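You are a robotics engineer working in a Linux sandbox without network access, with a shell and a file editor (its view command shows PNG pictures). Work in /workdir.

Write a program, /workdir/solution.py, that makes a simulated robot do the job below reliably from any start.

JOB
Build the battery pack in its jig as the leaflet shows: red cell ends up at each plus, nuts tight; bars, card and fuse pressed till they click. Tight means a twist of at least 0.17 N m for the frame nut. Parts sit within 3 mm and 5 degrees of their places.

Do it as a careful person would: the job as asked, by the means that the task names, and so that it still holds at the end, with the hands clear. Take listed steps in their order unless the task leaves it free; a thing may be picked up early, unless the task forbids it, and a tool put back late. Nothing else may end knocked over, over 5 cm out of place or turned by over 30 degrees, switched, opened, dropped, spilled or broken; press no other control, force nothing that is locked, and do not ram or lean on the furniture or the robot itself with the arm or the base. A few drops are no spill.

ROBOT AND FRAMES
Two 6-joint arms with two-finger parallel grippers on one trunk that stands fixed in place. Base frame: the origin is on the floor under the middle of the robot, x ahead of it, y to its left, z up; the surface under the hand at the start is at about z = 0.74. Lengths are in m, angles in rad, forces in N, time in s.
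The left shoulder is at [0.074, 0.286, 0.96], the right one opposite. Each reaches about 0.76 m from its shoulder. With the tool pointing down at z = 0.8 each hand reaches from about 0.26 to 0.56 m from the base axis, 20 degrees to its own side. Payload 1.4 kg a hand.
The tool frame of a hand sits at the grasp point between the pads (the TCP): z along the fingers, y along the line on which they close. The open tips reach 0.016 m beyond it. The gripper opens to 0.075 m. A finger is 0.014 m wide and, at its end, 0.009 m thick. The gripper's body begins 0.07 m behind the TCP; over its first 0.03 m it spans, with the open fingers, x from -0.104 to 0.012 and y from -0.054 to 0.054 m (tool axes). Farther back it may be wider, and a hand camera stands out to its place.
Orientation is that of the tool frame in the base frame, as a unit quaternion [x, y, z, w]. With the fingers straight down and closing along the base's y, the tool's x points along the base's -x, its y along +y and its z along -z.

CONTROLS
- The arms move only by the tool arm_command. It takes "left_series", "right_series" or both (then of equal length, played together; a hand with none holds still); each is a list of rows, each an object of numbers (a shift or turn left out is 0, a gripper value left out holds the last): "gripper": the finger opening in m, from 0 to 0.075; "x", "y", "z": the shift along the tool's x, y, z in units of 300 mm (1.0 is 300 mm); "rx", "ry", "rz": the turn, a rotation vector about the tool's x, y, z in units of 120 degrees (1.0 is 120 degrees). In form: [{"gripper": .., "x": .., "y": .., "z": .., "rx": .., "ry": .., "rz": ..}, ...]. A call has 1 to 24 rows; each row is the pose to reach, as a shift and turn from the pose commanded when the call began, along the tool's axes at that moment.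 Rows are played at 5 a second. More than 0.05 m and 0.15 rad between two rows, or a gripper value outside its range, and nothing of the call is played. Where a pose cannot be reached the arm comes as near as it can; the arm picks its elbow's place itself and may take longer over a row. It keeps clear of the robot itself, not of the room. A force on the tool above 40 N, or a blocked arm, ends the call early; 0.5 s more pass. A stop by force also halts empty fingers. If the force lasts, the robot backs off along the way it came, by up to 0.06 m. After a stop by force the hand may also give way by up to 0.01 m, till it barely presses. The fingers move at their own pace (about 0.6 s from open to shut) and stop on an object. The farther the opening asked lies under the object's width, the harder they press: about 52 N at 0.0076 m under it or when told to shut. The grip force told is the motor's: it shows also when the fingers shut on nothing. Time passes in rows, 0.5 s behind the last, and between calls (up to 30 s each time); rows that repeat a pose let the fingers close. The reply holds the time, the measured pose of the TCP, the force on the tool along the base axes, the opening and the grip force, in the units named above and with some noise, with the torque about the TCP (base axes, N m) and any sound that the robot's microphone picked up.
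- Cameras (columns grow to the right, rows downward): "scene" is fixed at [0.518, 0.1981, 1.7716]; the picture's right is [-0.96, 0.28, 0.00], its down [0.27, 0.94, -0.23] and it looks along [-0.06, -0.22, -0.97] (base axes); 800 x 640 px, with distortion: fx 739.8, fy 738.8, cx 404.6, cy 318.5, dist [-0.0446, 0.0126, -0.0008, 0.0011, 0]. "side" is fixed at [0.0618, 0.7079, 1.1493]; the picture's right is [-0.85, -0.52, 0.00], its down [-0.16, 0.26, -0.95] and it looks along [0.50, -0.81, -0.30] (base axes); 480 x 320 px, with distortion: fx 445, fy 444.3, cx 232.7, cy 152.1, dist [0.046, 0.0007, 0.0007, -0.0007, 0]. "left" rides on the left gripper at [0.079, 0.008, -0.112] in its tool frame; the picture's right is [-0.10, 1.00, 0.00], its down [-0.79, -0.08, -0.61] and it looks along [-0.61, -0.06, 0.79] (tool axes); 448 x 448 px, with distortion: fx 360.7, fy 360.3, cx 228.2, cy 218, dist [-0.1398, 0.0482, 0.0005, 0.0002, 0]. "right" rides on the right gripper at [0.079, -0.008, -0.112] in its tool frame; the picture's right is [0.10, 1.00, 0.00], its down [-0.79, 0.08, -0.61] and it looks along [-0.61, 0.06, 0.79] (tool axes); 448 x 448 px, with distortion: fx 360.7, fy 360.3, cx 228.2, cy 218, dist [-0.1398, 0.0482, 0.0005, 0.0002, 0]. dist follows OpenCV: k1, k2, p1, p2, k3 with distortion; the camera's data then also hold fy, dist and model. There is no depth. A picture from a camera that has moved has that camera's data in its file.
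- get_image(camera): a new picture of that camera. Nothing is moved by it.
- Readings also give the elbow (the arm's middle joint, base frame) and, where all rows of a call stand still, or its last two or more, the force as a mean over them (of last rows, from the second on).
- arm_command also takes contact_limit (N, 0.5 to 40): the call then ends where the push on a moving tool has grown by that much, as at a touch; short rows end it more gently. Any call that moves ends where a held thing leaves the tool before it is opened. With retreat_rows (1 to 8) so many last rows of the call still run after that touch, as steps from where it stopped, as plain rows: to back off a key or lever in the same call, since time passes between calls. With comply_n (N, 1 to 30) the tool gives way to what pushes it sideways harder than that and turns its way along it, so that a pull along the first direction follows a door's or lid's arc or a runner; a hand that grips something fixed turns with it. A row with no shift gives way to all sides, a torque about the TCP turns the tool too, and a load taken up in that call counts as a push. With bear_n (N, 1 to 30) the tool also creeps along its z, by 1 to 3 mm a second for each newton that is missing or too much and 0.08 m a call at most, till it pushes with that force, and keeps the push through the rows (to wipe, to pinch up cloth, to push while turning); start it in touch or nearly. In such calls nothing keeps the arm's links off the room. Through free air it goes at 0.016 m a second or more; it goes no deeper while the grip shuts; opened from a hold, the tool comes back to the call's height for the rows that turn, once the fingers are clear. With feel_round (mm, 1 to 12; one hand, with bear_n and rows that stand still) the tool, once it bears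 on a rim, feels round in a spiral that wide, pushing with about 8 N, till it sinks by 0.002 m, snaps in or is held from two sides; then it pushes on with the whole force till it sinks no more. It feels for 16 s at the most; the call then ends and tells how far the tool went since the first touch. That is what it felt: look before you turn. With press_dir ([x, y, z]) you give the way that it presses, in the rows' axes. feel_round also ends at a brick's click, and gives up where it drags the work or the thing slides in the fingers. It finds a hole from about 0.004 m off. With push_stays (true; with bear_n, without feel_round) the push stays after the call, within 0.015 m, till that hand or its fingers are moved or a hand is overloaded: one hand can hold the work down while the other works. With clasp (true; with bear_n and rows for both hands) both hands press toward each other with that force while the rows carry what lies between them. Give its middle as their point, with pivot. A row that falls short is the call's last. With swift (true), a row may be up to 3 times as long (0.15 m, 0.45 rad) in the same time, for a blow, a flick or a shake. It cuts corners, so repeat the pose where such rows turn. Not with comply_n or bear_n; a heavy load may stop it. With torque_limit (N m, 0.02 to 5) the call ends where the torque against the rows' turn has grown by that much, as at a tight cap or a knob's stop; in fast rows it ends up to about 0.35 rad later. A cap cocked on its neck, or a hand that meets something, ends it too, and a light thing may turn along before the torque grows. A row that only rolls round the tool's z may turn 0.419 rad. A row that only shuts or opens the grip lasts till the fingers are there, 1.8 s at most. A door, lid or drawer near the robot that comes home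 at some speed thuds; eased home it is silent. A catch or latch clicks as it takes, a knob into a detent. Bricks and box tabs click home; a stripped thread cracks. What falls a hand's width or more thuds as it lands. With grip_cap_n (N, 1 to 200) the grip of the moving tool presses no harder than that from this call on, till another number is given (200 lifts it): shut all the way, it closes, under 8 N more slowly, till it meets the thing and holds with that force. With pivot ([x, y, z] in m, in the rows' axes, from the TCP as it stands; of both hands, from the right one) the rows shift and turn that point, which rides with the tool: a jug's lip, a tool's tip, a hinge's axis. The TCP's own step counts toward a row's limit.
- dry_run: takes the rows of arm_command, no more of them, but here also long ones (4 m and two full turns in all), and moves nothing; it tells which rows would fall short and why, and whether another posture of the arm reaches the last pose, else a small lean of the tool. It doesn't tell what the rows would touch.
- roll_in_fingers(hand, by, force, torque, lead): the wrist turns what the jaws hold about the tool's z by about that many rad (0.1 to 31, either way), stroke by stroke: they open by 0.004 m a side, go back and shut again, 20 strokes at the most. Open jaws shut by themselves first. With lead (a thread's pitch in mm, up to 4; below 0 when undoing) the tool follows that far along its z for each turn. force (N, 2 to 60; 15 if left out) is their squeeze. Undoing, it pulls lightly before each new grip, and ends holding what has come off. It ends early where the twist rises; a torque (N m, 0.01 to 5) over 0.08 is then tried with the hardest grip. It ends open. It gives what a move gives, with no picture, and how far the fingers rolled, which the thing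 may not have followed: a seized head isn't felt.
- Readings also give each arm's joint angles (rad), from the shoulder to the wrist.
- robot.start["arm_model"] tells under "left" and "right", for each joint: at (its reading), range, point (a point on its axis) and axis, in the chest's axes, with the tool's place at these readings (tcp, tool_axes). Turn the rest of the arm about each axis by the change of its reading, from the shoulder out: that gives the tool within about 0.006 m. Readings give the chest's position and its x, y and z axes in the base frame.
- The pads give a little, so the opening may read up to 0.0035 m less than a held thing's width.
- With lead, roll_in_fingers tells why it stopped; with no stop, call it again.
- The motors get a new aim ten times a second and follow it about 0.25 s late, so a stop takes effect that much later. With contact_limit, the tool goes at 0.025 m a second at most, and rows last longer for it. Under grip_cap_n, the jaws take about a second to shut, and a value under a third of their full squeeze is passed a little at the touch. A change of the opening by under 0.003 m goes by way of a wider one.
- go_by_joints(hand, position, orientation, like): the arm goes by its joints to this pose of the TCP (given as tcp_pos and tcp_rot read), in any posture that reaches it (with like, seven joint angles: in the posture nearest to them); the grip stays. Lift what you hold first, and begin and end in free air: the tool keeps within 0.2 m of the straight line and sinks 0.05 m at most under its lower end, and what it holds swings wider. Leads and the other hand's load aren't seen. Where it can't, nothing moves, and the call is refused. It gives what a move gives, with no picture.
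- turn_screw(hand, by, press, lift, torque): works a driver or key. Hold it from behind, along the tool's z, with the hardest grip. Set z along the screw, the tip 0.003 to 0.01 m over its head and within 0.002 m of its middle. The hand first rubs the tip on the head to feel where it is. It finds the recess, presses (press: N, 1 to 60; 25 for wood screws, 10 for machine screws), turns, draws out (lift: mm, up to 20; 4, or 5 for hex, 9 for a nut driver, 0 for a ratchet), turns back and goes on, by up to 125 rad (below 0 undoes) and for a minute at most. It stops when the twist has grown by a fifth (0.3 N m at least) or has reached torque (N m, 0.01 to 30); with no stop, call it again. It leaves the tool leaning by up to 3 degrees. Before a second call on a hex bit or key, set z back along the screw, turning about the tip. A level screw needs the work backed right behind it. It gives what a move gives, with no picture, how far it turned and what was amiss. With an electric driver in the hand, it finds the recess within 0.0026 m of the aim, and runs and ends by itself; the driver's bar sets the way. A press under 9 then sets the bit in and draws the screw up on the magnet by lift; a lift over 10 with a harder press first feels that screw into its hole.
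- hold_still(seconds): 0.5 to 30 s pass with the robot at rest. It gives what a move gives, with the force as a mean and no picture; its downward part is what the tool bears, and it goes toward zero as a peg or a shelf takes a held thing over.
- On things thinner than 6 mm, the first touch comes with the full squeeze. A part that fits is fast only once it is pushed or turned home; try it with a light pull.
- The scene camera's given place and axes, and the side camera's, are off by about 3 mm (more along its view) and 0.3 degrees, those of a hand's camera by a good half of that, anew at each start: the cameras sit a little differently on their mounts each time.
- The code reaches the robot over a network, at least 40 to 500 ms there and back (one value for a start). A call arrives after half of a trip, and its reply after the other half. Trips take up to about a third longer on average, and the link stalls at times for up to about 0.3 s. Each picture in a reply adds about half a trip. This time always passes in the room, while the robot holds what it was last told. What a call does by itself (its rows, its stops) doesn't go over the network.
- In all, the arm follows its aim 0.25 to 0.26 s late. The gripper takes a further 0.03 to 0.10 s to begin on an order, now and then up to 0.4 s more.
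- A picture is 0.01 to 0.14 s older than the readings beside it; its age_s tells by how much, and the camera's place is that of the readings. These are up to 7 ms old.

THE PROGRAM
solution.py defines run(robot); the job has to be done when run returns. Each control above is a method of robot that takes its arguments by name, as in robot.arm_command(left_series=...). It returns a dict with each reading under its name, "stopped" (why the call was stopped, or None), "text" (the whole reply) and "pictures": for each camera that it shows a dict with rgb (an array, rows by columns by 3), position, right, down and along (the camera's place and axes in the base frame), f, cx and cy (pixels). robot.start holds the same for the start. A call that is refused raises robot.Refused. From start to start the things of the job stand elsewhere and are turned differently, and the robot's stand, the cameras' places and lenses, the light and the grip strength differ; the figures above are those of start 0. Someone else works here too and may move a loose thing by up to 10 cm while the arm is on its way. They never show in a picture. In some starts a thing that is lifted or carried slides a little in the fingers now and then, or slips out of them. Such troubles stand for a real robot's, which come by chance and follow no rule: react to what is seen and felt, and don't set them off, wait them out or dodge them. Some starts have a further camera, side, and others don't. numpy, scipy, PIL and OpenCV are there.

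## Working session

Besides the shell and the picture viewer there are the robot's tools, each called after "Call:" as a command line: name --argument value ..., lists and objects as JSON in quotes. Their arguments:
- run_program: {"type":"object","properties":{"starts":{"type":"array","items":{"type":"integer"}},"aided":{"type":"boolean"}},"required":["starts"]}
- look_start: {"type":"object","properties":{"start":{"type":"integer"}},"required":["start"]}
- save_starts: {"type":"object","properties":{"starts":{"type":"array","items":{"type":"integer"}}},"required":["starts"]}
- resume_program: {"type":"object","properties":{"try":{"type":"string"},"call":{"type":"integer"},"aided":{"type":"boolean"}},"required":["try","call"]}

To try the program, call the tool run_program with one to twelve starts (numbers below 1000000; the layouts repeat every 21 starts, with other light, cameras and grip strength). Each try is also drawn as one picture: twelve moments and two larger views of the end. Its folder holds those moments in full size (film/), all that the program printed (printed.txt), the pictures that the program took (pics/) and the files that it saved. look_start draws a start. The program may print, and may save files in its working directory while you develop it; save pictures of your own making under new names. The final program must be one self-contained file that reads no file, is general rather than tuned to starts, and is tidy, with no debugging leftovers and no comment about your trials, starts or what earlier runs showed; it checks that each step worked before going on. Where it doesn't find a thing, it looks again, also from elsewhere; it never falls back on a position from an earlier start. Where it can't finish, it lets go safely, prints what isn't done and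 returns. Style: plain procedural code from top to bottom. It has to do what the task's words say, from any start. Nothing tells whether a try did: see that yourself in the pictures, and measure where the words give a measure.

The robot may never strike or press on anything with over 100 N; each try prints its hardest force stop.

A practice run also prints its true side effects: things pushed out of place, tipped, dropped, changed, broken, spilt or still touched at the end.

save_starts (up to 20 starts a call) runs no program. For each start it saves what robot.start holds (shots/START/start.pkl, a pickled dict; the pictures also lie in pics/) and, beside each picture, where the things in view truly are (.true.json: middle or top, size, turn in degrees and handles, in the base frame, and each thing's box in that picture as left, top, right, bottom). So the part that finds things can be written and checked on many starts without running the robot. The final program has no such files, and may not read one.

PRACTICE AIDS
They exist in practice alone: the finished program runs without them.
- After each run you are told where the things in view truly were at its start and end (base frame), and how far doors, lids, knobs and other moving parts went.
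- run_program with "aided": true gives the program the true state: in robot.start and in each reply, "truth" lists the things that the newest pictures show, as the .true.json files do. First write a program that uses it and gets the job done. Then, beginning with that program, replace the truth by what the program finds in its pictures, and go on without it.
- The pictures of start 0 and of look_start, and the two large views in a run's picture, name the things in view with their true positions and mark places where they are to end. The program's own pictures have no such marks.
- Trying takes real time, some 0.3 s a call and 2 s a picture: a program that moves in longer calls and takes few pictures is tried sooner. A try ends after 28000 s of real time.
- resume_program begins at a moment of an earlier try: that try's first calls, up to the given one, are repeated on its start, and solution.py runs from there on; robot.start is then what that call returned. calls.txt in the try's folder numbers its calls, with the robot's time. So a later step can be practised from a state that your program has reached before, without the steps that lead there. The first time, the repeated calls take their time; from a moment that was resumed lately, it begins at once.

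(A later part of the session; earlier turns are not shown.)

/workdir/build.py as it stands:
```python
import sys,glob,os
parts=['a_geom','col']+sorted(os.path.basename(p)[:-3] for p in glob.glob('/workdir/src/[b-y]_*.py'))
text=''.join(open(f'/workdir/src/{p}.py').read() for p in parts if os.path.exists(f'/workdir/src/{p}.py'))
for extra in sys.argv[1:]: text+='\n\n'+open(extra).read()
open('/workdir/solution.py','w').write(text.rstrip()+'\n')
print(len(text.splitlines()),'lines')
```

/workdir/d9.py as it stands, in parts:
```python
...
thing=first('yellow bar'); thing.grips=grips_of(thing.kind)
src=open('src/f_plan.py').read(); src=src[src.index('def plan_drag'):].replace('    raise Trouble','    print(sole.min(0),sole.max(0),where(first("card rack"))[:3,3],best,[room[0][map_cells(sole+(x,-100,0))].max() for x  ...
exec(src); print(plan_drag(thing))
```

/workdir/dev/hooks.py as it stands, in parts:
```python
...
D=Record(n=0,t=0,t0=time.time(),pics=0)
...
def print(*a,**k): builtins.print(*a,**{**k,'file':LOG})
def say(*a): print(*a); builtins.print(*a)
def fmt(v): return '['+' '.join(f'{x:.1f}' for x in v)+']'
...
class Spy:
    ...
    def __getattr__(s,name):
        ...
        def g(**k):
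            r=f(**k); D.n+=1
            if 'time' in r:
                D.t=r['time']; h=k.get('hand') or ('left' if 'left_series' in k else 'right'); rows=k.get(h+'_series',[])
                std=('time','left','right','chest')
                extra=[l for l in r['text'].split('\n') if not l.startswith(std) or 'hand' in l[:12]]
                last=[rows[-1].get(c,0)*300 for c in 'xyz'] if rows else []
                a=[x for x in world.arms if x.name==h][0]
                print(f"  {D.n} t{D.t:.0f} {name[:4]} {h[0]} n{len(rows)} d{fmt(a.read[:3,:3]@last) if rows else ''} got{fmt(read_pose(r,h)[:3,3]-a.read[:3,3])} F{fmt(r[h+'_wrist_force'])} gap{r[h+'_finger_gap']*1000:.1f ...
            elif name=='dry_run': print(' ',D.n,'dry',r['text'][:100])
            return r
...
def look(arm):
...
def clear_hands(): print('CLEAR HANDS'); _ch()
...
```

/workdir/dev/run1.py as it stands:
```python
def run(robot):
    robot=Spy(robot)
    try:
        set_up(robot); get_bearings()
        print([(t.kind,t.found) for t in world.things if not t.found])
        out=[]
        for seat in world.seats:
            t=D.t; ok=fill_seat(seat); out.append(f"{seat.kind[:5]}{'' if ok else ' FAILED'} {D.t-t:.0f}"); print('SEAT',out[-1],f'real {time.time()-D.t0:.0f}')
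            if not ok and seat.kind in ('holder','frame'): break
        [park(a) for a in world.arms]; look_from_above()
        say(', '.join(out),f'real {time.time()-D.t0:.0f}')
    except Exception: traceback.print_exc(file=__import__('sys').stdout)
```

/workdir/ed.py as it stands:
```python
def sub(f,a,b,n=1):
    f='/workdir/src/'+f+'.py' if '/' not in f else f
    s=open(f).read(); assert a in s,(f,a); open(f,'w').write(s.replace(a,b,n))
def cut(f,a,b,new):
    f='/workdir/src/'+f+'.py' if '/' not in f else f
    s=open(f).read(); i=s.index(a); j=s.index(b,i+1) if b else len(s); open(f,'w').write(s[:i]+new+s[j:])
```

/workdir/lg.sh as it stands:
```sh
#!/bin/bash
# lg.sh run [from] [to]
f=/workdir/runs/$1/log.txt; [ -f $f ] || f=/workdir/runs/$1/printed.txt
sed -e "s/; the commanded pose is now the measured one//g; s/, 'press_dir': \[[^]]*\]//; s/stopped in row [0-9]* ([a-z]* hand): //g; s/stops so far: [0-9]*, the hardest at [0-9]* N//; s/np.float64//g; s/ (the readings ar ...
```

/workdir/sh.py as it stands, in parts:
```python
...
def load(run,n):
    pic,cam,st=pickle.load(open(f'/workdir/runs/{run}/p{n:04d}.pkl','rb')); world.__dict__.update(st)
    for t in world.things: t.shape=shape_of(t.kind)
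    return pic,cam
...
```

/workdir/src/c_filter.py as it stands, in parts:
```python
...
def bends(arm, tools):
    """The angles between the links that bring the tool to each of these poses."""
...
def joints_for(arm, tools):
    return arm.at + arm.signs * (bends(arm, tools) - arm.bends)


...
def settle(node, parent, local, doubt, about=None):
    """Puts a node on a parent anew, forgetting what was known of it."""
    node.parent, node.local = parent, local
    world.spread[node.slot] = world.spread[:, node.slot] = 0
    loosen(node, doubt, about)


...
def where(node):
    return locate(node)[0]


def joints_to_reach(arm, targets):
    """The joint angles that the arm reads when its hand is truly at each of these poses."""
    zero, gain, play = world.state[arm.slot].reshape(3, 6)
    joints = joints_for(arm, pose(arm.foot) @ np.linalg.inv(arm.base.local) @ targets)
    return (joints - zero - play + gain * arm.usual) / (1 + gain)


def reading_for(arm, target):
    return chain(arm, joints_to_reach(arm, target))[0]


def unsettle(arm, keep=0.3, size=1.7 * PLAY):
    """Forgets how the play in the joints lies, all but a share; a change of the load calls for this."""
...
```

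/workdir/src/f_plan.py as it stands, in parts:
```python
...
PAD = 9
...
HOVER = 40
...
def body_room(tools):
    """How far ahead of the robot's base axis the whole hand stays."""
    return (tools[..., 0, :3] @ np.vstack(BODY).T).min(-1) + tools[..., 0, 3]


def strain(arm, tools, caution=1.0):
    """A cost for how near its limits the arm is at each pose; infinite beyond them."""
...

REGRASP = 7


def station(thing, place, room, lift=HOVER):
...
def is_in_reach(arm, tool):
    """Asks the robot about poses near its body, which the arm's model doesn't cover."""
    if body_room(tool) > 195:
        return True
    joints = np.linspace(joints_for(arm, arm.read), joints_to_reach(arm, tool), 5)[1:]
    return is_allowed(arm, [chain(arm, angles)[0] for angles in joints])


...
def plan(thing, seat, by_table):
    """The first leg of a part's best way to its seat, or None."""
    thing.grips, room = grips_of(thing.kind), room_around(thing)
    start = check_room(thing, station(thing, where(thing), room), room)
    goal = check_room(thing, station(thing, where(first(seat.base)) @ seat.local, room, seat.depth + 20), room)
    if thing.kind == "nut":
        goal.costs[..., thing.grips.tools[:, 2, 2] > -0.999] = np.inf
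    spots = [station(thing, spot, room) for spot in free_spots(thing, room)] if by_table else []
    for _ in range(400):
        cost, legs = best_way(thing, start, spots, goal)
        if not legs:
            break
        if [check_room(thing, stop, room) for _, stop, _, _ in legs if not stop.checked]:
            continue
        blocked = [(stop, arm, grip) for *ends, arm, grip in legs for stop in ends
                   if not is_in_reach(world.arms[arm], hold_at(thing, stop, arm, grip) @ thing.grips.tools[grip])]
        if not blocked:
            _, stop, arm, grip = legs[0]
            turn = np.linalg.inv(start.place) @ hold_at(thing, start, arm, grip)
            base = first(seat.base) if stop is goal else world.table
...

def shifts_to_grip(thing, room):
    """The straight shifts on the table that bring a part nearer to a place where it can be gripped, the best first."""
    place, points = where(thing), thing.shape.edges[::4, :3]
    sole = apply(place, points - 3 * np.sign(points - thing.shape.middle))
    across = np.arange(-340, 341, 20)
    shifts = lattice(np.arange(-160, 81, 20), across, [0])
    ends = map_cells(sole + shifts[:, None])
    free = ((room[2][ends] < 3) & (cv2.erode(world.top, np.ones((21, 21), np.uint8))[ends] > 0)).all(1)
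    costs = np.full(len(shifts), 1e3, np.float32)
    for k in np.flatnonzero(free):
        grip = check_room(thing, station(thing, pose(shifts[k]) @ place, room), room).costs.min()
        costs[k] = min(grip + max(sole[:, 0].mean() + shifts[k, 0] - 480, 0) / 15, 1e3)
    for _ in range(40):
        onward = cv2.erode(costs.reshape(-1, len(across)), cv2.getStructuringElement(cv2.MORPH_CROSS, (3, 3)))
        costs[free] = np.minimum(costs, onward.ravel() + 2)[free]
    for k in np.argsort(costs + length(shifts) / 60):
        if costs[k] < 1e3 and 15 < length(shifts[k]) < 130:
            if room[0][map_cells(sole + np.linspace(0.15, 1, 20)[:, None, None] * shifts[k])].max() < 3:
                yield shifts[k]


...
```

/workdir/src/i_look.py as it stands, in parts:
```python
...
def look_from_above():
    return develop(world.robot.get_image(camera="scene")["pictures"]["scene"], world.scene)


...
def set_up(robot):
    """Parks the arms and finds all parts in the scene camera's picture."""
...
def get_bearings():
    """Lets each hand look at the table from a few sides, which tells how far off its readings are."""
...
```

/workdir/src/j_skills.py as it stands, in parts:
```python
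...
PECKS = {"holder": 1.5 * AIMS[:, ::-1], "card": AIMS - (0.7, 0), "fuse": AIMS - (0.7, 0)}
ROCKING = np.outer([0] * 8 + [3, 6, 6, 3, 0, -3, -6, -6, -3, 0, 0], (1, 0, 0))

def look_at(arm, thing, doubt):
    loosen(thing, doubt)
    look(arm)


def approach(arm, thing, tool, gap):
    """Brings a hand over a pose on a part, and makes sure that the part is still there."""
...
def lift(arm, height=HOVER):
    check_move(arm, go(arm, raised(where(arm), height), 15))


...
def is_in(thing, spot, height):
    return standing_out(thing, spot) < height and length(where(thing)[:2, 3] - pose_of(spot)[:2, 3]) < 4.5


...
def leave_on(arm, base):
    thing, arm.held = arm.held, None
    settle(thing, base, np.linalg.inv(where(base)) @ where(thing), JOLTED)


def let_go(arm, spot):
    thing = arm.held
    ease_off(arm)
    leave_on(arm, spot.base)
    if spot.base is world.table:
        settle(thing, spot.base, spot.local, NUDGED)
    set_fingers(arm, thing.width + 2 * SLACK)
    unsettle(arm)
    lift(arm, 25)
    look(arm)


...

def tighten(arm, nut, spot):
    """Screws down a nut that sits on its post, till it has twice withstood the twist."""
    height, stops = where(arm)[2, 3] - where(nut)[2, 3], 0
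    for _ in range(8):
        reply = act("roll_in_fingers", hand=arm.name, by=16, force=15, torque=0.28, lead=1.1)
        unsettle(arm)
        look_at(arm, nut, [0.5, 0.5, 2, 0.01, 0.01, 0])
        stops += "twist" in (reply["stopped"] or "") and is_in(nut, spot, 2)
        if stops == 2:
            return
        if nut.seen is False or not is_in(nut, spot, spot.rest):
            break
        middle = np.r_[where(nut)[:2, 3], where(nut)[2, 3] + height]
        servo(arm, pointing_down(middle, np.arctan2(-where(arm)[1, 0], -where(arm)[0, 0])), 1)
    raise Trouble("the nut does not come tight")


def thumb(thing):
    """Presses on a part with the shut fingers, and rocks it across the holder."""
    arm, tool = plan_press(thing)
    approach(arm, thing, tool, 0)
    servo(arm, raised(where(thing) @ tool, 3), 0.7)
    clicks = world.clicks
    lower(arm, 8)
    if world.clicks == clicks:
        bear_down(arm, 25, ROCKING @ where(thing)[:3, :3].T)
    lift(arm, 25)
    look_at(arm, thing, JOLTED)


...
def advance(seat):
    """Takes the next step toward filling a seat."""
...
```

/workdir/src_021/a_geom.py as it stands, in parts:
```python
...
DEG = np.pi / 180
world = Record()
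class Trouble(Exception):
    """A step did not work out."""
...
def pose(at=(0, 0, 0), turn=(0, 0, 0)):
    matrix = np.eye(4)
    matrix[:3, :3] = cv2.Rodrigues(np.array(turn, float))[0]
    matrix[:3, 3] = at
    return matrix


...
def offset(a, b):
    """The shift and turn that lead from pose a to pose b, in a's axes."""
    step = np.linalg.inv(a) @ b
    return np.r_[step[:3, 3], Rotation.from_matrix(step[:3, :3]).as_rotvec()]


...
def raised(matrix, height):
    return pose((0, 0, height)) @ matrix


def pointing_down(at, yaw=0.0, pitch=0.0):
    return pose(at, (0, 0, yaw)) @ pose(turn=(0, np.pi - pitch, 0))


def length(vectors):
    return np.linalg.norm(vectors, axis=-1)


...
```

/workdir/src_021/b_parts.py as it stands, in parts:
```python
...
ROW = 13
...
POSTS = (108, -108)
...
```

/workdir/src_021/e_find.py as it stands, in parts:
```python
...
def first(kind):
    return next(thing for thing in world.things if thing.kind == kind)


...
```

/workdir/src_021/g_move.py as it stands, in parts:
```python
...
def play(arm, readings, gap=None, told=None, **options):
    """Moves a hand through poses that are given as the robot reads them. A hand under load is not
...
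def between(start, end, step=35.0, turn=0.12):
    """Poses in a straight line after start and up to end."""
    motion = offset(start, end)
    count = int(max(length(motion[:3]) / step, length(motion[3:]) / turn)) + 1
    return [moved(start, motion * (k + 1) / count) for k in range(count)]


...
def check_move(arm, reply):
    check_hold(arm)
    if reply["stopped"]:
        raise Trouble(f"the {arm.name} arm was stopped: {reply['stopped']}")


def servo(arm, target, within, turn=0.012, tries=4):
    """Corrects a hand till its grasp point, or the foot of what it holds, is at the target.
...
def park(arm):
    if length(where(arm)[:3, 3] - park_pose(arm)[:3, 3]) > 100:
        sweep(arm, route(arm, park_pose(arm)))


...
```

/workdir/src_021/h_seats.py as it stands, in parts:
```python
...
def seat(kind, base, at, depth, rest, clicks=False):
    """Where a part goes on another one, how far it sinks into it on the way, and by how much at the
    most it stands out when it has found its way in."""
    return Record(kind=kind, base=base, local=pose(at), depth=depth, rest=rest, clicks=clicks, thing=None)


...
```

View /workdir/runs/022_start66/film/11_1000s.png

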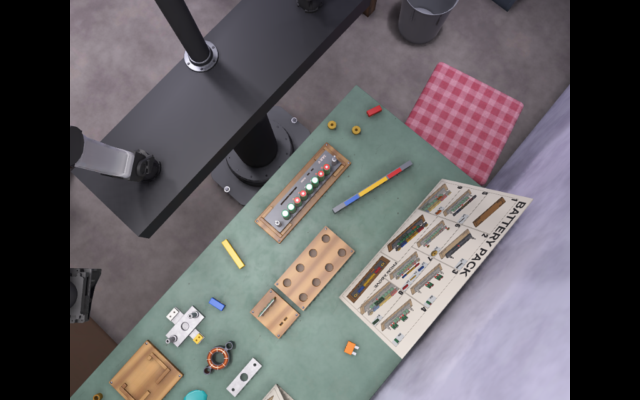

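```bash
cd /workdir; for d in runs/01[0-9]_* runs/02*; do f=$d/log.txt; [ -f $f ] || f=$d/printed.txt; p=$(grep -c "^PICK" $f); s=$(awk '/^PICK/{k=$2" "$3; n++} /left the tool/{printf "%s#%d(%s %s); ", k, n, $3, $5}' $f | cut -c1-150); [ $p -gt 0 ] && echo "$(basename $d) picks $p $s"; done
```

```text
011_start2 picks 4 
014_start10 picks 6 
014_start2 picks 7 
014_start9 picks 19 
016_start21 picks 4 
016_start22 picks 5 card right#3(arm_ n17); 
016_start23 picks 3 
016_start24 picks 6 
016_start30 picks 6 
016_start38 picks 7 
018_start21 picks 4 
018_start23 picks 4 
018_start26 picks 3 
018_start28 picks 3 
019_start21 picks 4 fuse right#3(arm_ n20); 
019_start23 picks 4 
019_start26 picks 3 
019_start44 picks 5 
020_start42 picks 5 
020_start44 picks 4 
020_start45 picks 2 
020_start47 picks 3 
020_start49 picks 5 
020_start52 picks 4 
021_start50 picks 1 
021_start56 picks 1 
022_start63 picks 32 plus cell#2(arm_ n24); nut left#24(arm_ n7); nut right#26(arm_ n24); 
022_start66 picks 13 frame left#13(arm_ n13); 
022_start67 picks 27 nut left#14(arm_ n3); nut left#14(arm stopped:); 
022_start70 picks 34 
022_start71 picks 23 
022_start80 picks 32 
```

```bash
cd /workdir; grep -n "SEAT" runs/022_start67/log.txt | tr '\n' ';' | cut -c1-700; echo; W=250 ./lg.sh 022_start67 | awk '/SEAT frame/{n++} n>=1' | head -48
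```

```text
49:SEAT holde 45 real 316;81:SEAT plus  52 real 408;111:SEAT plus  36 real 468;138:SEAT plus  34 real 525;191:SEAT plus  82 real 677;225:SEAT minus 50 real 769;256:SEAT minus 40 real 841;306:SEAT minus 75 real 995;392:SEAT minus 118 real 1229;427:SEAT frame 44 real 1303;1018:SEAT nut FAILED 1472 real 4199;1103:SEAT nut FAILED 0 real 4535;1223:SEAT blue  FAILED 269 real 5097;1343:SEAT yello FAILED 245 real 5668;1456:SEAT red b FAILED 233 real 6192;1612:SEAT card FAILED 286 real 6867;2111:SEAT fuse FAILED 803 real 7983;

SEAT frame 44 real 1303
PICK nut left at[380.1 189.8 741.0] cost 0.6 legs 1 pitch 0/0 pad[0.0 0 11.0]
  340 t654 r n23 d[-183.3 -441.4 120.9] got[-180.6 -439.8 119.5] F[-0.5 0.2 -1.1] gap36.3   
  341 t658 l n12 d[169.7 -319.6 -180.8] got[169.1 -321.2 -178.7] F[-2.5 0.9 0.4] gap36.8   
  342 look l hand [-1.7 0.1 -2.2 0.1 -0.1 -0.1] 
  343 t660 l n4 d[-0.3 -0.3 -24.3] got[-0.5 0.4 -26.3] F[0.6 0.6 1.5] gap36.8   
  344 look l hand [-0.2 -0.1 -0.6 0 0.1 0.1] 
  345 t662 l n3 d[0.3 -0.6 -18.5] got[0.8 -0.9 -18.6] F[-0.2 0.2 2.0] gap36.8   
  346 t664 l n3 d[0 0 0] got[0.0 -0.2 0] F[-0.9 0.1 2.6] gap22.5   
  347 t665 l n4 d[0.1 0.1 40.1] got[0.4 -0.4 37.6] F[-0.6 -0.3 -1.4] gap22.5   
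  348 t668 l n6 d[-2.1 -79.1 82.7] got[-1.9 -77.8 83.9] F[-3.3 2.2 -1.3] gap22.5   
    AIM [0.0 0]
  349 look l hand [-0.2 -0.4 -1.4 0.1 0.1 0.1] frame 0.91/0.95[-0.6 0 -0.1 0 0 0] nut 0.79/0.86[-0.2 -0.3 -0.4 0 0.1 0]
  350 t670 l n3 d[-0.7 -1.0 -16.9] got[-3.0 -1.1 -15.1] F[-0.4 -0.5 0.3] gap22.5   
  351 t671 l n2 d[2.2 0 -1.6] got[1.5 0.5 -3.4] F[-2.7 0.8 -0.8] gap22.5   
  352 look l hand [-1.3 -0.3 0.2 0 -0.1 0] frame 0.91/0.92[0.6 0 0 0 0 0] nut 0.82/0.87[0 0 0 0 0 0]
  353 t673 l n2 d[0.0 -1.4 -0.4] got[0 -2.6 0] F[-2.2 0.8 -0.4] gap22.5   
  354 t674 l n2 d[0.2 1.2 -0.3] got[0.5 0.8 -0.8] F[-2.3 -0.5 0.1] gap22.5   
  355 t677 l n13 d[-0.1 -0.1 -16.4] got[0.7 -0.8 -9.6] F[-1.5 1.0 -1.0] gap22.5 {'contact_limit': 5} the force on the tool changed by as much as was asked; the commanded pose now lies on the row's line, as far along as the tool got  the force on the 
      lower nut [0.3 -0.3 15.4] -> [1.0 -1.1 5.7][0.1 0.4 0.3]
  356 t678 l n5 d[0 0 -5.7] got[0.2 0.3 0] F[-3.2 1.2 -1.3] gap22.5 {'contact_limit': 5} the force on the tool changed by as much as was asked; the commanded pose now lies on the row's line, as far along as the tool got  the force on the tool changed
      lower nut [1.0 -1.1 5.7] -> [1.2 -0.8 5.7][0.1 0.4 0.3]
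  357 look l hand [-1.3 0.2 0.4 -0.2 0 0] frame 0.92/0.90[0.4 -0.1 0 0 0.1 0] nut 0.85/0.87[0.0 0 0 0 0 0]
      in? True nut out 5.4 [1.5 0.5 5.4][0.2 0.5 0.3]
  358 t730 roll l n0 d got[-8.8 -0.8 -8.6] F[0.6 1.2 0.6] gap23.2 {'hand': 'left', 'by': 16, 'force': 15, 'torque': 0.28, 'lead': 1.1} the arm has no room for the strokes  fingers rolled: 5.358 strokes: 6 stopped: the arm has no room for the strokes
  359 look l hand [1.5 -0.2 -0.4 -0.1 -0.4 -0.1] holder 0.74/0.83[-0.5 -0.1 0 0 0 0] nut 0.89/0.85[-0.7 -0.4 -0.1 0.1 -1.7 0]
      in? True nut out 5.2 [0.8 0.1 5.2][0.3 -1.2 0.3]
  360 t732 l n2 d[5.5 2.2 3.4] got[2.9 -0.9 1.1] F[-2.9 2.4 -1.5] gap22.5   
  361 t733 l n2 d[2.7 3.2 2.3] got[1.2 1.3 0.7] F[-0.7 0.1 -3.0] gap22.5   
  362 t734 l n2 d[1.6 1.9 1.6] got[0.0 0 0] F[-1.7 0.6 -2.9] gap22.5   left hand out of reach, approached as far as the arm can: row 1 (row 1: joint 6 at its end (1 is at the shoulder); short by 005 m and 017 rad) 
  363 t735 l n2 d[1.6 1.9 1.6] got[-0.1 0.1 0.8] F[1.0 -2.7 -3.6] gap22.5   
  364 t775 roll l n0 d got[-3.0 -2.5 -4.3] F[2.0 0.6 0.4] gap21.9 {'hand': 'left', 'by': 16, 'force': 15, 'torque': 0.28, 'lead': 1.1} the arm has no room for the strokes  fingers rolled: 2.845 strokes: 5 stopped: the arm has no room for the strokes
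  365 look l hand [0.9 -1.9 0.2 0 -0.4 -0.1] holder 0.80/0.71[-0.1 -0.4 0 0 0 0] nut 0.76/0.85[-0.2 -0.1 -0.5 0 0.1 0]
      in? True nut out 4.7 [0.6 0 4.7][0.3 -1.1 0.3]
  366 t777 l n2 d[5.4 2.3 4.4] got[0.8 -1.4 0.2] F[-1.4 2.4 -0.2] gap21.4   left hand out of reach, approached as far as the arm can: row 1 (row 1: joint 6 at its end (1 is at the shoulder); short by 009 m and 035 rad) 
  367 t778 l n2 d[4.7 3.7 4.2] got[0.3 1.0 -0.2] F[-1.3 0.5 0.6] gap21.4   left hand out of reach, approached as far as the arm can: row 1 (row 1: joint 6 at its end (1 is at the shoulder); short by 006 m and 035 rad) 
  368 t779 l n2 d[4.4 2.8 4.4] got[-0.4 0.1 0.7] F[-0.5 0.8 -1.4] gap21.4   left hand out of reach, approached as far as the arm can: row 1 (row 1: joint 6 at its end (1 is at the shoulder); short by 006 m and 035 rad) 
  369 t780 l n2 d[4.9 2.7 3.7] got[-0.4 -0.3 0.7] F[1.4 -0.8 -0.9] gap21.4   left hand out of reach, approached as far as the arm can: row 1 (row 1: joint 6 at its end (1 is at the shoulder); short by 006 m and 017 rad) 
  370 t813 roll l n0 d got[-0.3 -0.4 -1.9] F[1.5 -1.1 0.9] gap21.7 {'hand': 'left', 'by': 16, 'force': 15, 'torque': 0.28, 'lead': 1.1} the arm has no room for the strokes  fingers rolled: 1.012 strokes: 4 stopped: the arm has no room for the strokes
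  371 look l hand [1.3 -1.5 0.4 0 -0.2 0.1] nut 0.81/0.88[0 -0.2 -1.0 -0.1 0 0]
      in? True nut out 3.7 [0.6 -0.2 3.7][0.2 -1.1 0.3]
  372 t815 l n2 d[5.7 1.9 4.2] got[1.3 -0.4 0] F[-0.7 1.7 -0.6] gap21.2   left hand out of reach, approached as far as the arm can: row 1 (row 1: joint 6 at its end (1 is at the shoulder); short by 009 m and 035 rad) 
  373 t816 l n2 d[4.5 2.3 4.2] got[0.4 -0.2 0.6] F[-2.6 1.8 -2.8] gap21.2   left hand out of reach, approached as far as the arm can: row 1 (row 1: joint 6 at its end (1 is at the shoulder); short by 005 m and 017 rad) 
  374 t817 l n2 d[4.1 2.5 3.6] got[0.1 0.3 0.5] F[-2.4 1.7 -2.6] gap21.2   left hand out of reach, approached as far as the arm can: row 1 (row 1: joint 6 at its end (1 is at the shoulder); short by 004 m and 017 rad) 
  375 t818 l n2 d[4.1 2.3 3.1] got[0.0 0.1 0.5] F[-1.2 1.1 -4.3] gap21.2   left hand out of reach, approached as far as the arm can: row 1 (row 1: joint 6 at its end (1 is at the shoulder); short by 005 m and 017 rad) 
  376 t842 roll l n0 d got[-11.9 -2.9 -5.4] F[-2.6 1.5 0.2] gap0.0 {'hand': 'left', 'by': 16, 'force': 15, 'torque': 0.28, 'lead': 1.1} the grip shut on nothing  fingers rolled: 0.593 strokes: 1 stopped: the grip shut on nothing
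  377 look l hand [-1.3 -0.3 -0.9 0.1 0 0.1] nut 0.84/0.92[0.3 0.1 0.6 0.4 0 0]
      in? True nut out 4.4 [0.9 0 4.4][0.6 -1.1 0.3]
```

```bash
cd /workdir; cat ed.py; cp -r src src_022; find runs -name 'p*.pkl' -not -path 'runs/022*' -delete
cat > /tmp/e.py <<'EOF'
from ed import *
s=open('src/j_skills.py').read()
a=s.index('def tighten('); b=s.index('def thumb(')
s=s[:a]+'''def stroke(arm, nut, turn, squeeze, step):
    """Grips a nut and turns it clockwise by so much. Tells if the twist ended the stroke."""
    play(arm, [arm.read] * 6, 0, grip_cap_n=squeeze)
    stopped = None
    if abs(arm.gap - 22) < 3:
        axis, start = pose(where(nut)[:3, 3]), where(arm)
        path = [axis @ pose((0, 0, -0.4 * angle), (0, 0, -angle)) @ np.linalg.inv(axis) @ start
                for angle in np.arange(1, round(turn / step) + 1) * step]
        stopped = play(arm, [reading_for(arm, tool) for tool in path], torque_limit=TWIST)["stopped"]
    play(arm, [arm.read] * 3, NUT_GAP, grip_cap_n=200)
    unsettle(arm)
    return "torque" in (stopped or "")


def swing(arm, nut, yaw):
    """Turns an open hand round a nut to this yaw."""
    ends = [joints_for(arm, arm.read)[5], joints_to_reach(arm, on_nut(nut, yaw))[5]]
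    now = np.arctan2(-where(arm)[1, 0], -where(arm)[0, 0])
    turn = (yaw - now + np.pi) % (2 * np.pi) - np.pi
    turn += 2 * np.pi * np.round((np.diff(ends)[0] * arm.signs[5] - turn) / (2 * np.pi))
    yaws = np.linspace(yaw - turn, yaw, int(abs(turn) / STROKE_STEP) + 2)[1:]
    readings = [reading_for(arm, on_nut(nut, angle)) for angle in yaws]
    check_move(arm, play(arm, between(arm.read, readings[0]) + readings[1:]))
    look_at(arm, nut, [0.3, 0.3, 0.6, 0.005, 0.005, 0])


def tighten(nut, spot):
    """Screws down a nut that sits on its post, till it has twice withstood the twist."""
    arm, yaw, turn = plan_strokes(nut)
    approach(arm, nut, np.linalg.inv(where(nut)) @ on_nut(nut, yaw - turn), NUT_GAP)
    servo(arm, on_nut(nut, yaw - turn), 1.5)
    look(arm)
    swing(arm, nut, yaw - turn / 2)
    stops = 0
    for _ in range(int(60 / turn)):
        swing(arm, nut, yaw)
        if not is_in(nut, spot, spot.rest):
            break
        servo(arm, on_nut(nut, yaw), 1.2, 0.02, 2)
        if stroke(arm, nut, *((0.6, 16, 0.03) if stops else (turn, 12, STROKE_STEP))) and is_in(nut, spot, 2):
            stops += 1
        else:
            stops = 0
        if stops == 2:
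            return arm, yaw
    raise Trouble("the nut does not come tight")


'''+s[b:]
s=s.replace('''    if thing.kind == "nut":
        leave_on(arm, spot.base)
        tighten(arm, thing, spot)
        lift(arm)
    else:
        let_go(arm, spot)
''','''    let_go(arm, spot)
    if thing.kind == "nut":
        lift(tighten(thing, spot)[0])
''')
s=s.replace('''ROCKING =''','''NUT_GAP = 40
TWIST = 0.24  # N m
ROCKING =''')
open('src/j_skills.py','w').write(s)
s=open('src/f_plan.py').read()
s=s.replace('''def shifts_to_grip(''','''def on_nut(nut, yaw):
    return pointing_down(where(nut)[:3, 3] + (0, 0, 11 + PAD), yaw)


def plan_strokes(nut):
    """The arm that can turn a nut farthest in one stroke, the yaw at which a stroke begins, and its length."""
    yaws = np.arange(0, -10, -STROKE_STEP)
    tools = np.array([on_nut(nut, yaw) for yaw in yaws])
    costs = np.array([np.maximum(strain(arm, tools), strain(arm, raised(tools, HOVER))) for arm in world.arms])
    for rows in (22, 18, 14, 10, 6):
        worst = np.lib.stride_tricks.sliding_window_view(costs, rows + 1, 1).max(-1)
        arm, begin = np.unravel_index(worst.argmin(), worst.shape)
        if worst[arm, begin] < 2 + 20 / rows and is_in_reach(world.arms[arm], min(tools[begin:][:rows + 1], key=body_room)):
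            return world.arms[arm], yaws[begin], rows * STROKE_STEP
    raise Trouble("the nut cannot be turned")


def shifts_to_grip(''')
s=s.replace('REGRASP = 7\n','REGRASP = 7\nSTROKE_STEP = 0.14\n')
open('src/f_plan.py','w').write(s)
s=open('dev/hooks.py').read()
s=s.replace("            r=f(**k); D.n+=1\n","            if time.time()-D.t0>D.cap: raise SystemError('real-time cap')\n            r=f(**k); D.n+=1\n").replace("pics=0)","pics=0,cap=3300)")
s=s.replace("""F{fmt(r[h+'_wrist_force'])} gap""","""F{fmt(r[h+'_wrist_force'])}{' Mz%.2f G%.0f'%(r[h+'_moment'][2],r[h+'_grasp_force']) if 'torque_limit' in k or 'grip_cap_n' in k else ''} gap""")
open('dev/hooks.py','w').write(s)
s=open('dev/run1.py').read()
s=s.replace("if not ok and seat.kind in ('holder','frame'): break","if not ok: break")
open('dev/run1.py','w').write(s)
EOF
PYTHONPATH=. python /tmp/e.py; cat lib.py; cat p1.py
```

```text
def sub(f,a,b,n=1):
    f='/workdir/src/'+f+'.py' if '/' not in f else f
    s=open(f).read(); assert a in s,(f,a); open(f,'w').write(s.replace(a,b,n))
def cut(f,a,b,new):
    f='/workdir/src/'+f+'.py' if '/' not in f else f
    s=open(f).read(); i=s.index(a); j=s.index(b,i+1) if b else len(s); open(f,'w').write(s[:i]+new+s[j:])
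import pickle,time,sys,os,glob
def source(parts):
    return ''.join(open(f'/workdir/src/{p}.py').read() for p in parts)
PARTS=['a_geom','col']+sorted(os.path.basename(p)[:-3] for p in glob.glob('/workdir/src/[b-y]_*.py'))
for p in PARTS: exec(compile(open(f'/workdir/src/{p}.py').read(),p+'.py','exec'))
from PIL import Image
np.set_printoptions(linewidth=200,suppress=True,precision=2)
def save(a,p): Image.fromarray(a).save(p)
def grid(ims,n):
    h=max(i.shape[0] for i in ims); w=max(i.shape[1] for i in ims)
    out=np.zeros((h*((len(ims)+n-1)//n),w*n,3),np.uint8)
    for k,i in enumerate(ims): out[(k//n)*h:(k//n)*h+i.shape[0],(k%n)*w:(k%n)*w+i.shape[1]]=i
    return out
def getviews(run):
    L,s=pickle.load(open(f'/workdir/runs/{run}/log.pkl','rb')); V=[]
    for l in L:
        if 'pic' in l[2]:
            c=dict(l[2]['pic']); c['name']=l[1]['camera']; c['state']=l[2]['state']; V.append(c)
    return V,s
def logged(c):
    for a in world.arms:
        note_pose(a,camera_pose(c)@np.linalg.inv(a.mount) if a.name==c['name'] else read_pose(c['state'],a.name)); a.gap=1000*c['state'][a.name+'_finger_gap']
    return develop(c,world.scene if c['name']=='scene' else [a for a in world.arms if a.name==c['name']][0].camera)
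def draw(shot,s=2,extra=()):
    im=cv2.resize(np.uint8(shot.rgb),None,fx=s,fy=s,interpolation=cv2.INTER_CUBIC)
    cs,_=cv2.findContours(cv2.resize(shot.mask,None,fx=s,fy=s),cv2.RETR_LIST,cv2.CHAIN_APPROX_NONE); cv2.drawContours(im,cs,-1,(0,255,255),1)
    pl=placed(known())+list(extra)
    if pl:
        sg=in_sight(shot,where(shot.camera),pl,pl)
        for p in pixels_of(shot,sg.edges[:,:3]): cv2.circle(im,tuple(np.round(((p+.5)*s-.5)*16).astype(int)),9,(255,0,255),-1,cv2.LINE_AA,4)
    return im
def logrun(k): return getviews(f'008_start{k}' if k<12 else f'009_start{k}')
from lib import *
class Rb:
    def dry_run(self,**k): return {'text':'every row'}
for k in map(int,sys.argv[1:]):
    world.__dict__.update(pickle.load(open(f'v/w{k}.pkl','rb'))); world.robot=Rb()
    done=[]; out=[]; t0=time.time()
    pit=lambda M:round(np.arctan2(-M[2,0],-M[2,2])/DEG)
    for s in leaflet_steps():
        c=[t for t in known(*done) if t.kind==s.kind]
        if not c: out.append(s.kind+' MISSING'); continue
        t=c[0]
        for n in range(6):
            p=choose_leg(c,s)
            if p: break
            try: arm,tool,shift=plan_drag(t)
            except Trouble as e: out.append(str(e)); break
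            M=where(t)@tool; out.append(f'DRAG {s.kind} {where(t)[:2,3].round()} {arm.name} {shift[:2].round()} p{pit(M)} y{np.arctan2(-M[1,0],-M[0,0])/DEG:.0f}'); t.local=pose(shift)@t.local
        if p:
            t=p.thing
            if p.cost>4: out.append(f"{s.kind} {''.join('LR'[l[2]] for l in p.legs)} {p.cost:.0f} p{pit(where(t)@p.grip)}/{pit(pose_of(p.spot)@p.grip)}"+(f" roll{(where(t)@p.grip)[2,1]*57:.0f}" if abs((where(t)@p.grip)[2,1])>.08 else ''))
        done.append(t); settle(t,first(s.base),s.local,np.zeros(6))
    print(k,where(first('jig'))[:2,3].round(),f'{time.time()-t0:.0f}s',' | '.join(out),flush=True)
```

```bash
cd /workdir; cat > /tmp/e.py <<'EOF'
from ed import *
cut('j_skills','    """Turns an open hand round','    yaws = np.linspace','''    """Turns an open hand back round a nut to this yaw, and looks at it."""
    turn = (yaw - np.arctan2(-where(arm)[1, 0], -where(arm)[0, 0]) + 1) % (2 * np.pi) - 1
''')
EOF
PYTHONPATH=. python /tmp/e.py; cat > p4.py <<'EOF'
from lib import *
class Rb:
    def dry_run(self,**k): return {'text':'every row'}
for k in range(20):
    world.__dict__.update(pickle.load(open(f'v/w{k}.pkl','rb'))); world.robot=Rb(); out=[]
    h=first('holder'); settle(h,first('jig'),pose((0,0,11.2)),np.zeros(6)); n=first('nut')
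    for y in POSTS:
        settle(n,h,pose((ROW,y,76)),np.zeros(6)); arm,yaw,turn=plan_strokes(n)
        T=np.array([on_nut(n,yaw-a) for a in np.arange(0,turn+.01,.14)]); J=joints_to_reach(arm,T)
        R=[reading_for(arm,t) for t in T]; st=np.array([offset(a,b) for a,b in zip(R,R[1:])])
        out.append(f"{where(n)[:2,3].round()} {arm.name[0]} {turn:.1f} c{strain(arm,T).max():.1f} b{body_room(T).min():.0f} j6 {J[0,5]:.2f}..{J[-1,5]:.2f} {length(st[:,3:]).max():.3f}")
    print(k,' | '.join(out))
EOF
OMP_NUM_THREADS=1 python p4.py
```

```text
0 [433.  44.] l 1.4 c2.1 b317 j6 -0.59..-1.95 0.140 | [ 433. -172.] r 3.1 c0.5 b328 j6 -1.72..1.15 0.140
1 [379. 133.] l 3.1 c0.2 b275 j6 1.56..-1.26 0.140 | [379. -83.] r 3.1 c0.5 b269 j6 -1.71..1.17 0.140
2 [397. 173.] l 3.1 c0.3 b292 j6 1.63..-1.20 0.140 | [397. -43.] r 3.1 c0.3 b283 j6 -1.65..1.23 0.140
3 [386.  59.] l 3.1 c0.7 b281 j6 1.78..-1.09 0.140 | [ 387. -157.] r 3.1 c0.2 b283 j6 -1.59..1.23 0.140
4 [379.  93.] l 3.1 c0.4 b275 j6 1.71..-1.16 0.140 | [ 380. -123.] r 3.1 c0.1 b275 j6 -1.47..1.36 0.140
5 [397.  25.] l 3.1 c0.4 b292 j6 1.68..-1.19 0.140 | [ 398. -191.] r 3.1 c0.1 b293 j6 -1.50..1.32 0.140
6 [378.  -0.] l 3.1 c1.0 b273 j6 1.84..-1.05 0.140 | [ 378. -216.] r 3.1 c0.2 b273 j6 -1.61..1.21 0.140
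7 [370.  70.] l 3.1 c0.7 b266 j6 1.79..-1.08 0.140 | [ 372. -146.] r 3.1 c0.3 b267 j6 -1.65..1.20 0.140
8 [332. -26.] r 3.1 c0.4 b217 j6 -1.71..1.15 0.140 | [ 334. -242.] r 3.1 c0.1 b230 j6 -1.40..1.36 0.140
9 [388. 160.] l 3.1 c0.2 b284 j6 1.58..-1.26 0.140 | [388. -56.] r 3.1 c0.7 b274 j6 -1.76..1.12 0.140
10 [380.  82.] l 3.1 c0.4 b275 j6 1.70..-1.16 0.140 | [ 381. -134.] r 3.1 c0.1 b277 j6 -1.48..1.36 0.140
11 [379.  63.] l 3.1 c0.3 b275 j6 1.63..-1.23 0.140 | [ 379. -153.] r 3.1 c0.1 b274 j6 -1.47..1.37 0.140
12 [446. -21.] r 0.8 c1.6 b349 j6 1.06..1.90 0.140 | [ 445. -237.] r 3.1 c0.5 b341 j6 -1.73..1.13 0.140
13 [388.  -9.] l 3.1 c2.2 b283 j6 1.96..-0.95 0.140 | [ 387. -225.] r 3.1 c0.3 b282 j6 -1.64..1.20 0.140
14 [332. -12.] r 3.1 c0.4 b217 j6 -1.69..1.18 0.140 | [ 335. -228.] r 3.1 c0.1 b230 j6 -1.51..1.26 0.140
15 [432. 132.] l 3.1 c0.5 b327 j6 1.72..-1.15 0.140 | [436. -84.] r 3.1 c1.3 b322 j6 -1.88..1.02 0.140
16 [386. 181.] l 3.1 c0.2 b282 j6 1.54..-1.27 0.140 | [384. -35.] r 3.1 c0.7 b270 j6 -1.77..1.11 0.140
17 [376. 143.] l 3.1 c0.2 b272 j6 1.58..-1.27 0.140 | [378. -73.] r 3.1 c0.4 b267 j6 -1.70..1.17 0.140
18 [427.  61.] l 3.1 c0.6 b322 j6 1.72..-1.17 0.140 | [ 428. -155.] r 3.1 c0.4 b323 j6 -1.65..1.22 0.140
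19 [385.  29.] l 3.1 c0.5 b281 j6 1.73..-1.15 0.140 | [ 386. -187.] r 3.1 c0.1 b282 j6 -1.54..1.28 0.140
```

```bash
cd /workdir; cat > p5.py <<'EOF'
from lib import *
for k,y in ((0,108),(12,108),(13,108),(15,-108)):
    world.__dict__.update(pickle.load(open(f'v/w{k}.pkl','rb')))
    h=first('holder'); settle(h,first('jig'),pose((0,0,11.2)),np.zeros(6)); n=first('nut')
    settle(n,h,pose((ROW,y,80)),np.zeros(6))
    for arm in world.arms:
        T=np.array([on_nut(n,a*DEG) for a in range(-180,180,20)]); J=joints_to_reach(arm,T)
        sl=np.minimum(J-arm.limits[0],arm.limits[1]-J)
        print(k,arm.name[0],' '.join(f'{s.min():.2f}j{s.argmin()+1}' for s in sl)); print('   el',(arm.bends[2]+arm.signs[2]*(J[:,2]-arm.at[2])).round(1))
EOF
OMP_NUM_THREADS=1 python p5.py
```

```text
0 l -0.38j6 -0.01j6 0.35j6 0.41j4 0.36j4 0.30j4 0.26j4 0.24j4 0.25j4 0.29j4 0.34j4 0.40j4 0.45j4 0.12j6 -0.24j6 -0.62j6 -1.01j6 -0.76j6
   el [1.2 1.1 1.  0.9 0.8 0.7 0.6 0.5 0.6 0.6 0.7 0.9 1.  1.1 1.2 1.2 1.3 1.3]
0 r -0.35j6 -0.72j6 -1.10j6 -0.69j6 -0.31j6 0.06j6 0.19j4 0.07j4 -0.09j4 -0.08j4 -0.08j4 -0.08j4 -0.08j4 -0.08j4 -0.09j4 0.05j4 0.19j4 0.02j6
   el [ 0.8  0.9  0.9  0.9  0.9  0.7  0.6  0.3 -0.  -0.  -0.  -0.  -0.  -0.  -0.   0.3  0.6  0.7]
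12 l -0.31j6 0.06j6 0.28j4 0.19j4 0.04j4 -0.05j4 -0.05j4 -0.05j4 -0.05j4 -0.05j4 0.07j4 0.20j4 0.29j4 0.04j6 -0.33j6 -0.71j6 -1.07j6 -0.69j6
   el [ 0.9  0.8  0.7  0.5  0.2 -0.  -0.  -0.  -0.  -0.   0.2  0.5  0.7  0.8  0.9  1.   1.   1. ]
12 r -0.45j6 -0.83j6 -0.94j6 -0.56j6 -0.18j6 0.18j6 0.35j4 0.29j4 0.22j4 0.15j4 0.09j4 0.07j4 0.11j4 0.17j4 0.24j4 0.31j4 0.28j6 -0.08j6
   el [1.1 1.2 1.2 1.2 1.1 1.  0.9 0.7 0.6 0.4 0.3 0.3 0.3 0.5 0.6 0.8 0.9 1. ]
13 l -0.20j6 0.17j6 0.49j4 0.44j4 0.39j4 0.34j4 0.31j4 0.31j4 0.33j4 0.37j4 0.42j4 0.47j4 0.30j6 -0.06j6 -0.43j6 -0.82j6 -0.96j6 -0.58j6
   el [1.2 1.1 1.  0.9 0.8 0.7 0.6 0.6 0.7 0.8 0.9 1.  1.1 1.2 1.3 1.3 1.3 1.3]
13 r -0.34j6 -0.72j6 -1.07j6 -0.68j6 -0.30j6 0.07j6 0.40j4 0.35j4 0.30j4 0.26j4 0.23j4 0.22j4 0.23j4 0.26j4 0.31j4 0.36j4 0.40j6 0.04j6
   el [1.3 1.4 1.4 1.4 1.3 1.2 1.1 1.  0.9 0.8 0.7 0.7 0.7 0.8 0.9 1.  1.1 1.2]
15 l -0.20j6 -0.05j4 -0.05j4 -0.04j4 -0.03j4 -0.03j4 -0.03j4 -0.03j4 -0.03j4 -0.03j4 -0.04j4 -0.04j4 -0.05j4 -0.08j6 -0.45j6 -0.83j6 -0.95j6 -0.58j6
   el [0.4 0.  0.  0.  0.  0.  0.  0.  0.  0.  0.  0.  0.  0.3 0.5 0.6 0.6 0.6]
15 r -0.50j6 -0.88j6 -0.90j6 -0.51j6 -0.14j6 0.23j6 0.43j4 0.38j4 0.34j4 0.30j4 0.28j4 0.28j4 0.30j4 0.34j4 0.38j4 0.43j4 0.25j6 -0.12j6
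   el [1.3 1.4 1.4 1.3 1.3 1.2 1.1 1.  0.9 0.8 0.7 0.7 0.8 0.9 1.  1.1 1.2 1.3]
```

```bash
cd /workdir; cat > /tmp/e.py <<'EOF'
from ed import *
cut('f_plan','def on_nut(','def shifts_to_grip(','''def round_nut(nut, yaws):
    """The poses of a hand that has a nut between its pads, at these yaws."""
    return np.array([pointing_down(where(nut)[:3, 3] + (0, 0, 11 + PAD), yaw) for yaw in yaws])


def plan_strokes(nut):
    """The arm that can turn a nut farthest in one stroke, and the yaws along that stroke."""
    yaws = np.arange(0, -10, -STROKE_STEP)
    tools = round_nut(nut, yaws)
    costs = np.array([strain(arm, tools) for arm in world.arms])
    for count in (23, 19, 15, 11, 7):
        worst = np.lib.stride_tricks.sliding_window_view(costs, count, 1).max(-1)
        arm, begin = np.unravel_index(worst.argmin(), worst.shape)
        if worst[arm, begin] < 2.5 + 25 / count and is_in_reach(world.arms[arm], min(tools[begin:][:count], key=body_room)):
            return world.arms[arm], yaws[begin:][:count]
    raise Trouble("the nut cannot be turned")


''')
cut('j_skills','def swing(','def thumb(','''def swing(arm, nut, yaws, end):
    """Turns an open hand round a nut to one of these yaws, and looks at it."""
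    tools = round_nut(nut, yaws)
    now = (tools[:, :3, 0] @ where(arm)[:3, 0]).argmax()
    way = 1 if end > now else -1
    readings = [reading_for(arm, tools[k]) for k in range(now, end + way, way)]
    check_move(arm, play(arm, between(arm.read, readings[0]) + readings[1:]))
    look_at(arm, nut, [0.3, 0.3, 0.6, 0.005, 0.005, 0])


def tighten(nut, spot):
    """Screws down a nut that sits on its post, till it has twice withstood the twist."""
    arm, yaws = plan_strokes(nut)
    entry = strain(arm, raised(round_nut(nut, yaws), HOVER)).argmin()
    approach(arm, nut, np.linalg.inv(where(nut)) @ round_nut(nut, yaws)[entry], NUT_GAP)
    servo(arm, round_nut(nut, yaws)[entry], 1.5)
    for end in len(yaws) - 1, len(yaws) // 2, 0:
        swing(arm, nut, yaws, end)
    stops = 0
    for _ in range(450 // len(yaws)):
        if stops == 2 or not is_in(nut, spot, spot.rest):
            break
        servo(arm, round_nut(nut, yaws)[0], 1.2, 0.02, 2)
        stopped = stroke(arm, nut, 16, 20, 0.03) if stops else stroke(arm, nut, 12, len(yaws) - 1, STROKE_STEP)
        swing(arm, nut, yaws, 0)
        stops = stops + 1 if stopped and is_in(nut, spot, 2) else 0
    swing(arm, nut, yaws, entry)
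    lift(arm)
    if stops < 2:
        raise Trouble("the nut does not come tight")


''')
sub('j_skills','def stroke(arm, nut, turn, squeeze, step):','def stroke(arm, nut, squeeze, rows, step):')
sub('j_skills','np.arange(1, round(turn / step) + 1) * step]','np.arange(1, rows + 1) * step]')
sub('j_skills','clockwise by so much.','clockwise by so many steps.')
sub('j_skills','lift(tighten(thing, spot)[0])','tighten(thing, spot)')
EOF
PYTHONPATH=. python /tmp/e.py; sed -i 's/arm,yaw,turn=plan_strokes(n)/arm,yaws=plan_strokes(n); turn=yaws[0]-yaws[-1]/; s/T=np.array(\[on_nut.*\]); J/T=round_nut(n,yaws); J/' p4.py; OMP_NUM_THREADS=1 python p4.py | sed -n '1p;13p;14p;16p'
cat > dev/nuts.py <<'EOF'
def strip_test(nut):
    arm,yaws=plan_strokes(nut)
    approach(arm,nut,np.linalg.inv(where(nut))@round_nut(nut,yaws)[3],NUT_GAP)
    global TWIST
    TWIST=4
    for sq in (5,8,12,16,22,30,45):
        swing(arm,nut,yaws,3); servo(arm,round_nut(nut,yaws)[3],1.2); print('STRIP',sq); stroke(arm,nut,sq,15,0.05)
    lift(arm)
def run(robot):
    robot=Spy(robot); D.cap=1500
    try:
        set_up(robot); get_bearings()
        for seat in [world.seats[i] for i in (0,9,10,11)]:
            t=D.t
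            for _ in range(4 if seat.kind!='nut' else 1):
                try:
                    if not seat.thing: advance(seat)
                except Trouble as e: print('TROUBLE',e); clear_hands()
            say('SEAT',seat.kind,bool(seat.thing),f'{D.t-t:.0f} real {time.time()-D.t0:.0f}')
            if not seat.thing: return
        if int(os.getcwd().split('start')[-1])%2: strip_test(seat.thing)
        [park(a) for a in world.arms]; look_from_above()
    except Exception: traceback.print_exc(file=__import__('sys').stdout)
EOF
python build.py dev/hooks.py dev/nuts.py
```

```text
0 [433.  44.] l 3.1 c1.8 b328 j6 1.92..-0.98 0.140 | [ 433. -172.] r 3.1 c0.4 b328 j6 -1.58..1.29 0.140
12 [446. -21.] r 1.4 c2.8 b342 j6 0.53..1.90 0.140 | [ 445. -237.] r 3.1 c0.3 b341 j6 -1.59..1.26 0.140
13 [388.  -9.] l 3.1 c1.3 b283 j6 1.81..-1.08 0.140 | [ 387. -225.] r 3.1 c0.2 b282 j6 -1.50..1.34 0.140
15 [432. 132.] l 3.1 c0.5 b327 j6 1.58..-1.29 0.140 | [436. -84.] r 3.1 c1.1 b325 j6 -1.73..1.16 0.140
2048 lines
```

Call:
run_program --starts '[67,85,86]'

```text
start 67: the program ran to its end; ended at 643 s after 370 calls; force stops 0; side effects: pack nut1 is still touched; picture: runs/023_start67/film.png
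truly, at the start (base frame, m): 
truly, at the end (base frame, m): 
SEAT holder True 266 real 953
SEAT frame True 56 real 1125
Traceback (most recent call last):
  File "solution.py", line 2042, in run
    if not seat.thing: advance(seat)
                       ~~~~~~~^^^^^^
  File "solution.py", line 1906, in advance
    install(leg.arm, seat, leg.spot)
    ~~~~~~~^^^^^^^^^^^^^^^^^^^^^^^^^
  File "solution.py", line 1847, in install
    tighten(thing, spot)
    ~~~~~~~^^^^^^^^^^^^^
  File "solution.py", line 1817, in tighten
    stopped = stroke(arm, nut, 16, 20, 0.03) if stops else stroke(arm, nut, 12, len(yaws) - 1, STROKE_STEP)
                                                           ~~~~~~^^^^^^^^^^^^^^^^^^^^^^^^^^^^^^^^^^^^^^^^^^
  File "solution.py", line 1789, in stroke
    play(arm, [arm.read] * 3, NUT_GAP, grip_cap_n=200)
    ~~~~^^^^^^^^^^^^^^^^^^^^^^^^^^^^^^^^^^^^^^^^^^^^^^
  File "solution.py", line 1336, in play
    reply = act("arm_command", **{arm.name + "_series": rows}, **options)
  File "solution.py", line 1314, in act
    reply = getattr(world.robot, control)(**arguments)
  File "solution.py", line 1936, in g
    if time.time()-D.t0>D.cap: raise SystemError('real-time cap')
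                               ^^^^^^^^^^^^^^^^^^^^^^^^^^^^^^^^^^
SystemError: real-time cap

start 85: the program ran to its end; ended at 154 s after 68 calls; force stops 0; side effects: none; picture: runs/023_start85/film.png
truly, at the start (base frame, m): 
truly, at the end (base frame, m): 
SEAT holder True 38 real 335
SEAT frame True 35 real 430
SEAT nut False 9 real 452

start 86: the program ran to its end; ended at 563 s after 222 calls; force stops 0; side effects: none; picture: runs/023_start86/film.png
truly, at the start (base frame, m): 
truly, at the end (base frame, m): 
SEAT holder True 41 real 331
SEAT frame True 37 real 432
SEAT nut False 412 real 1395
```

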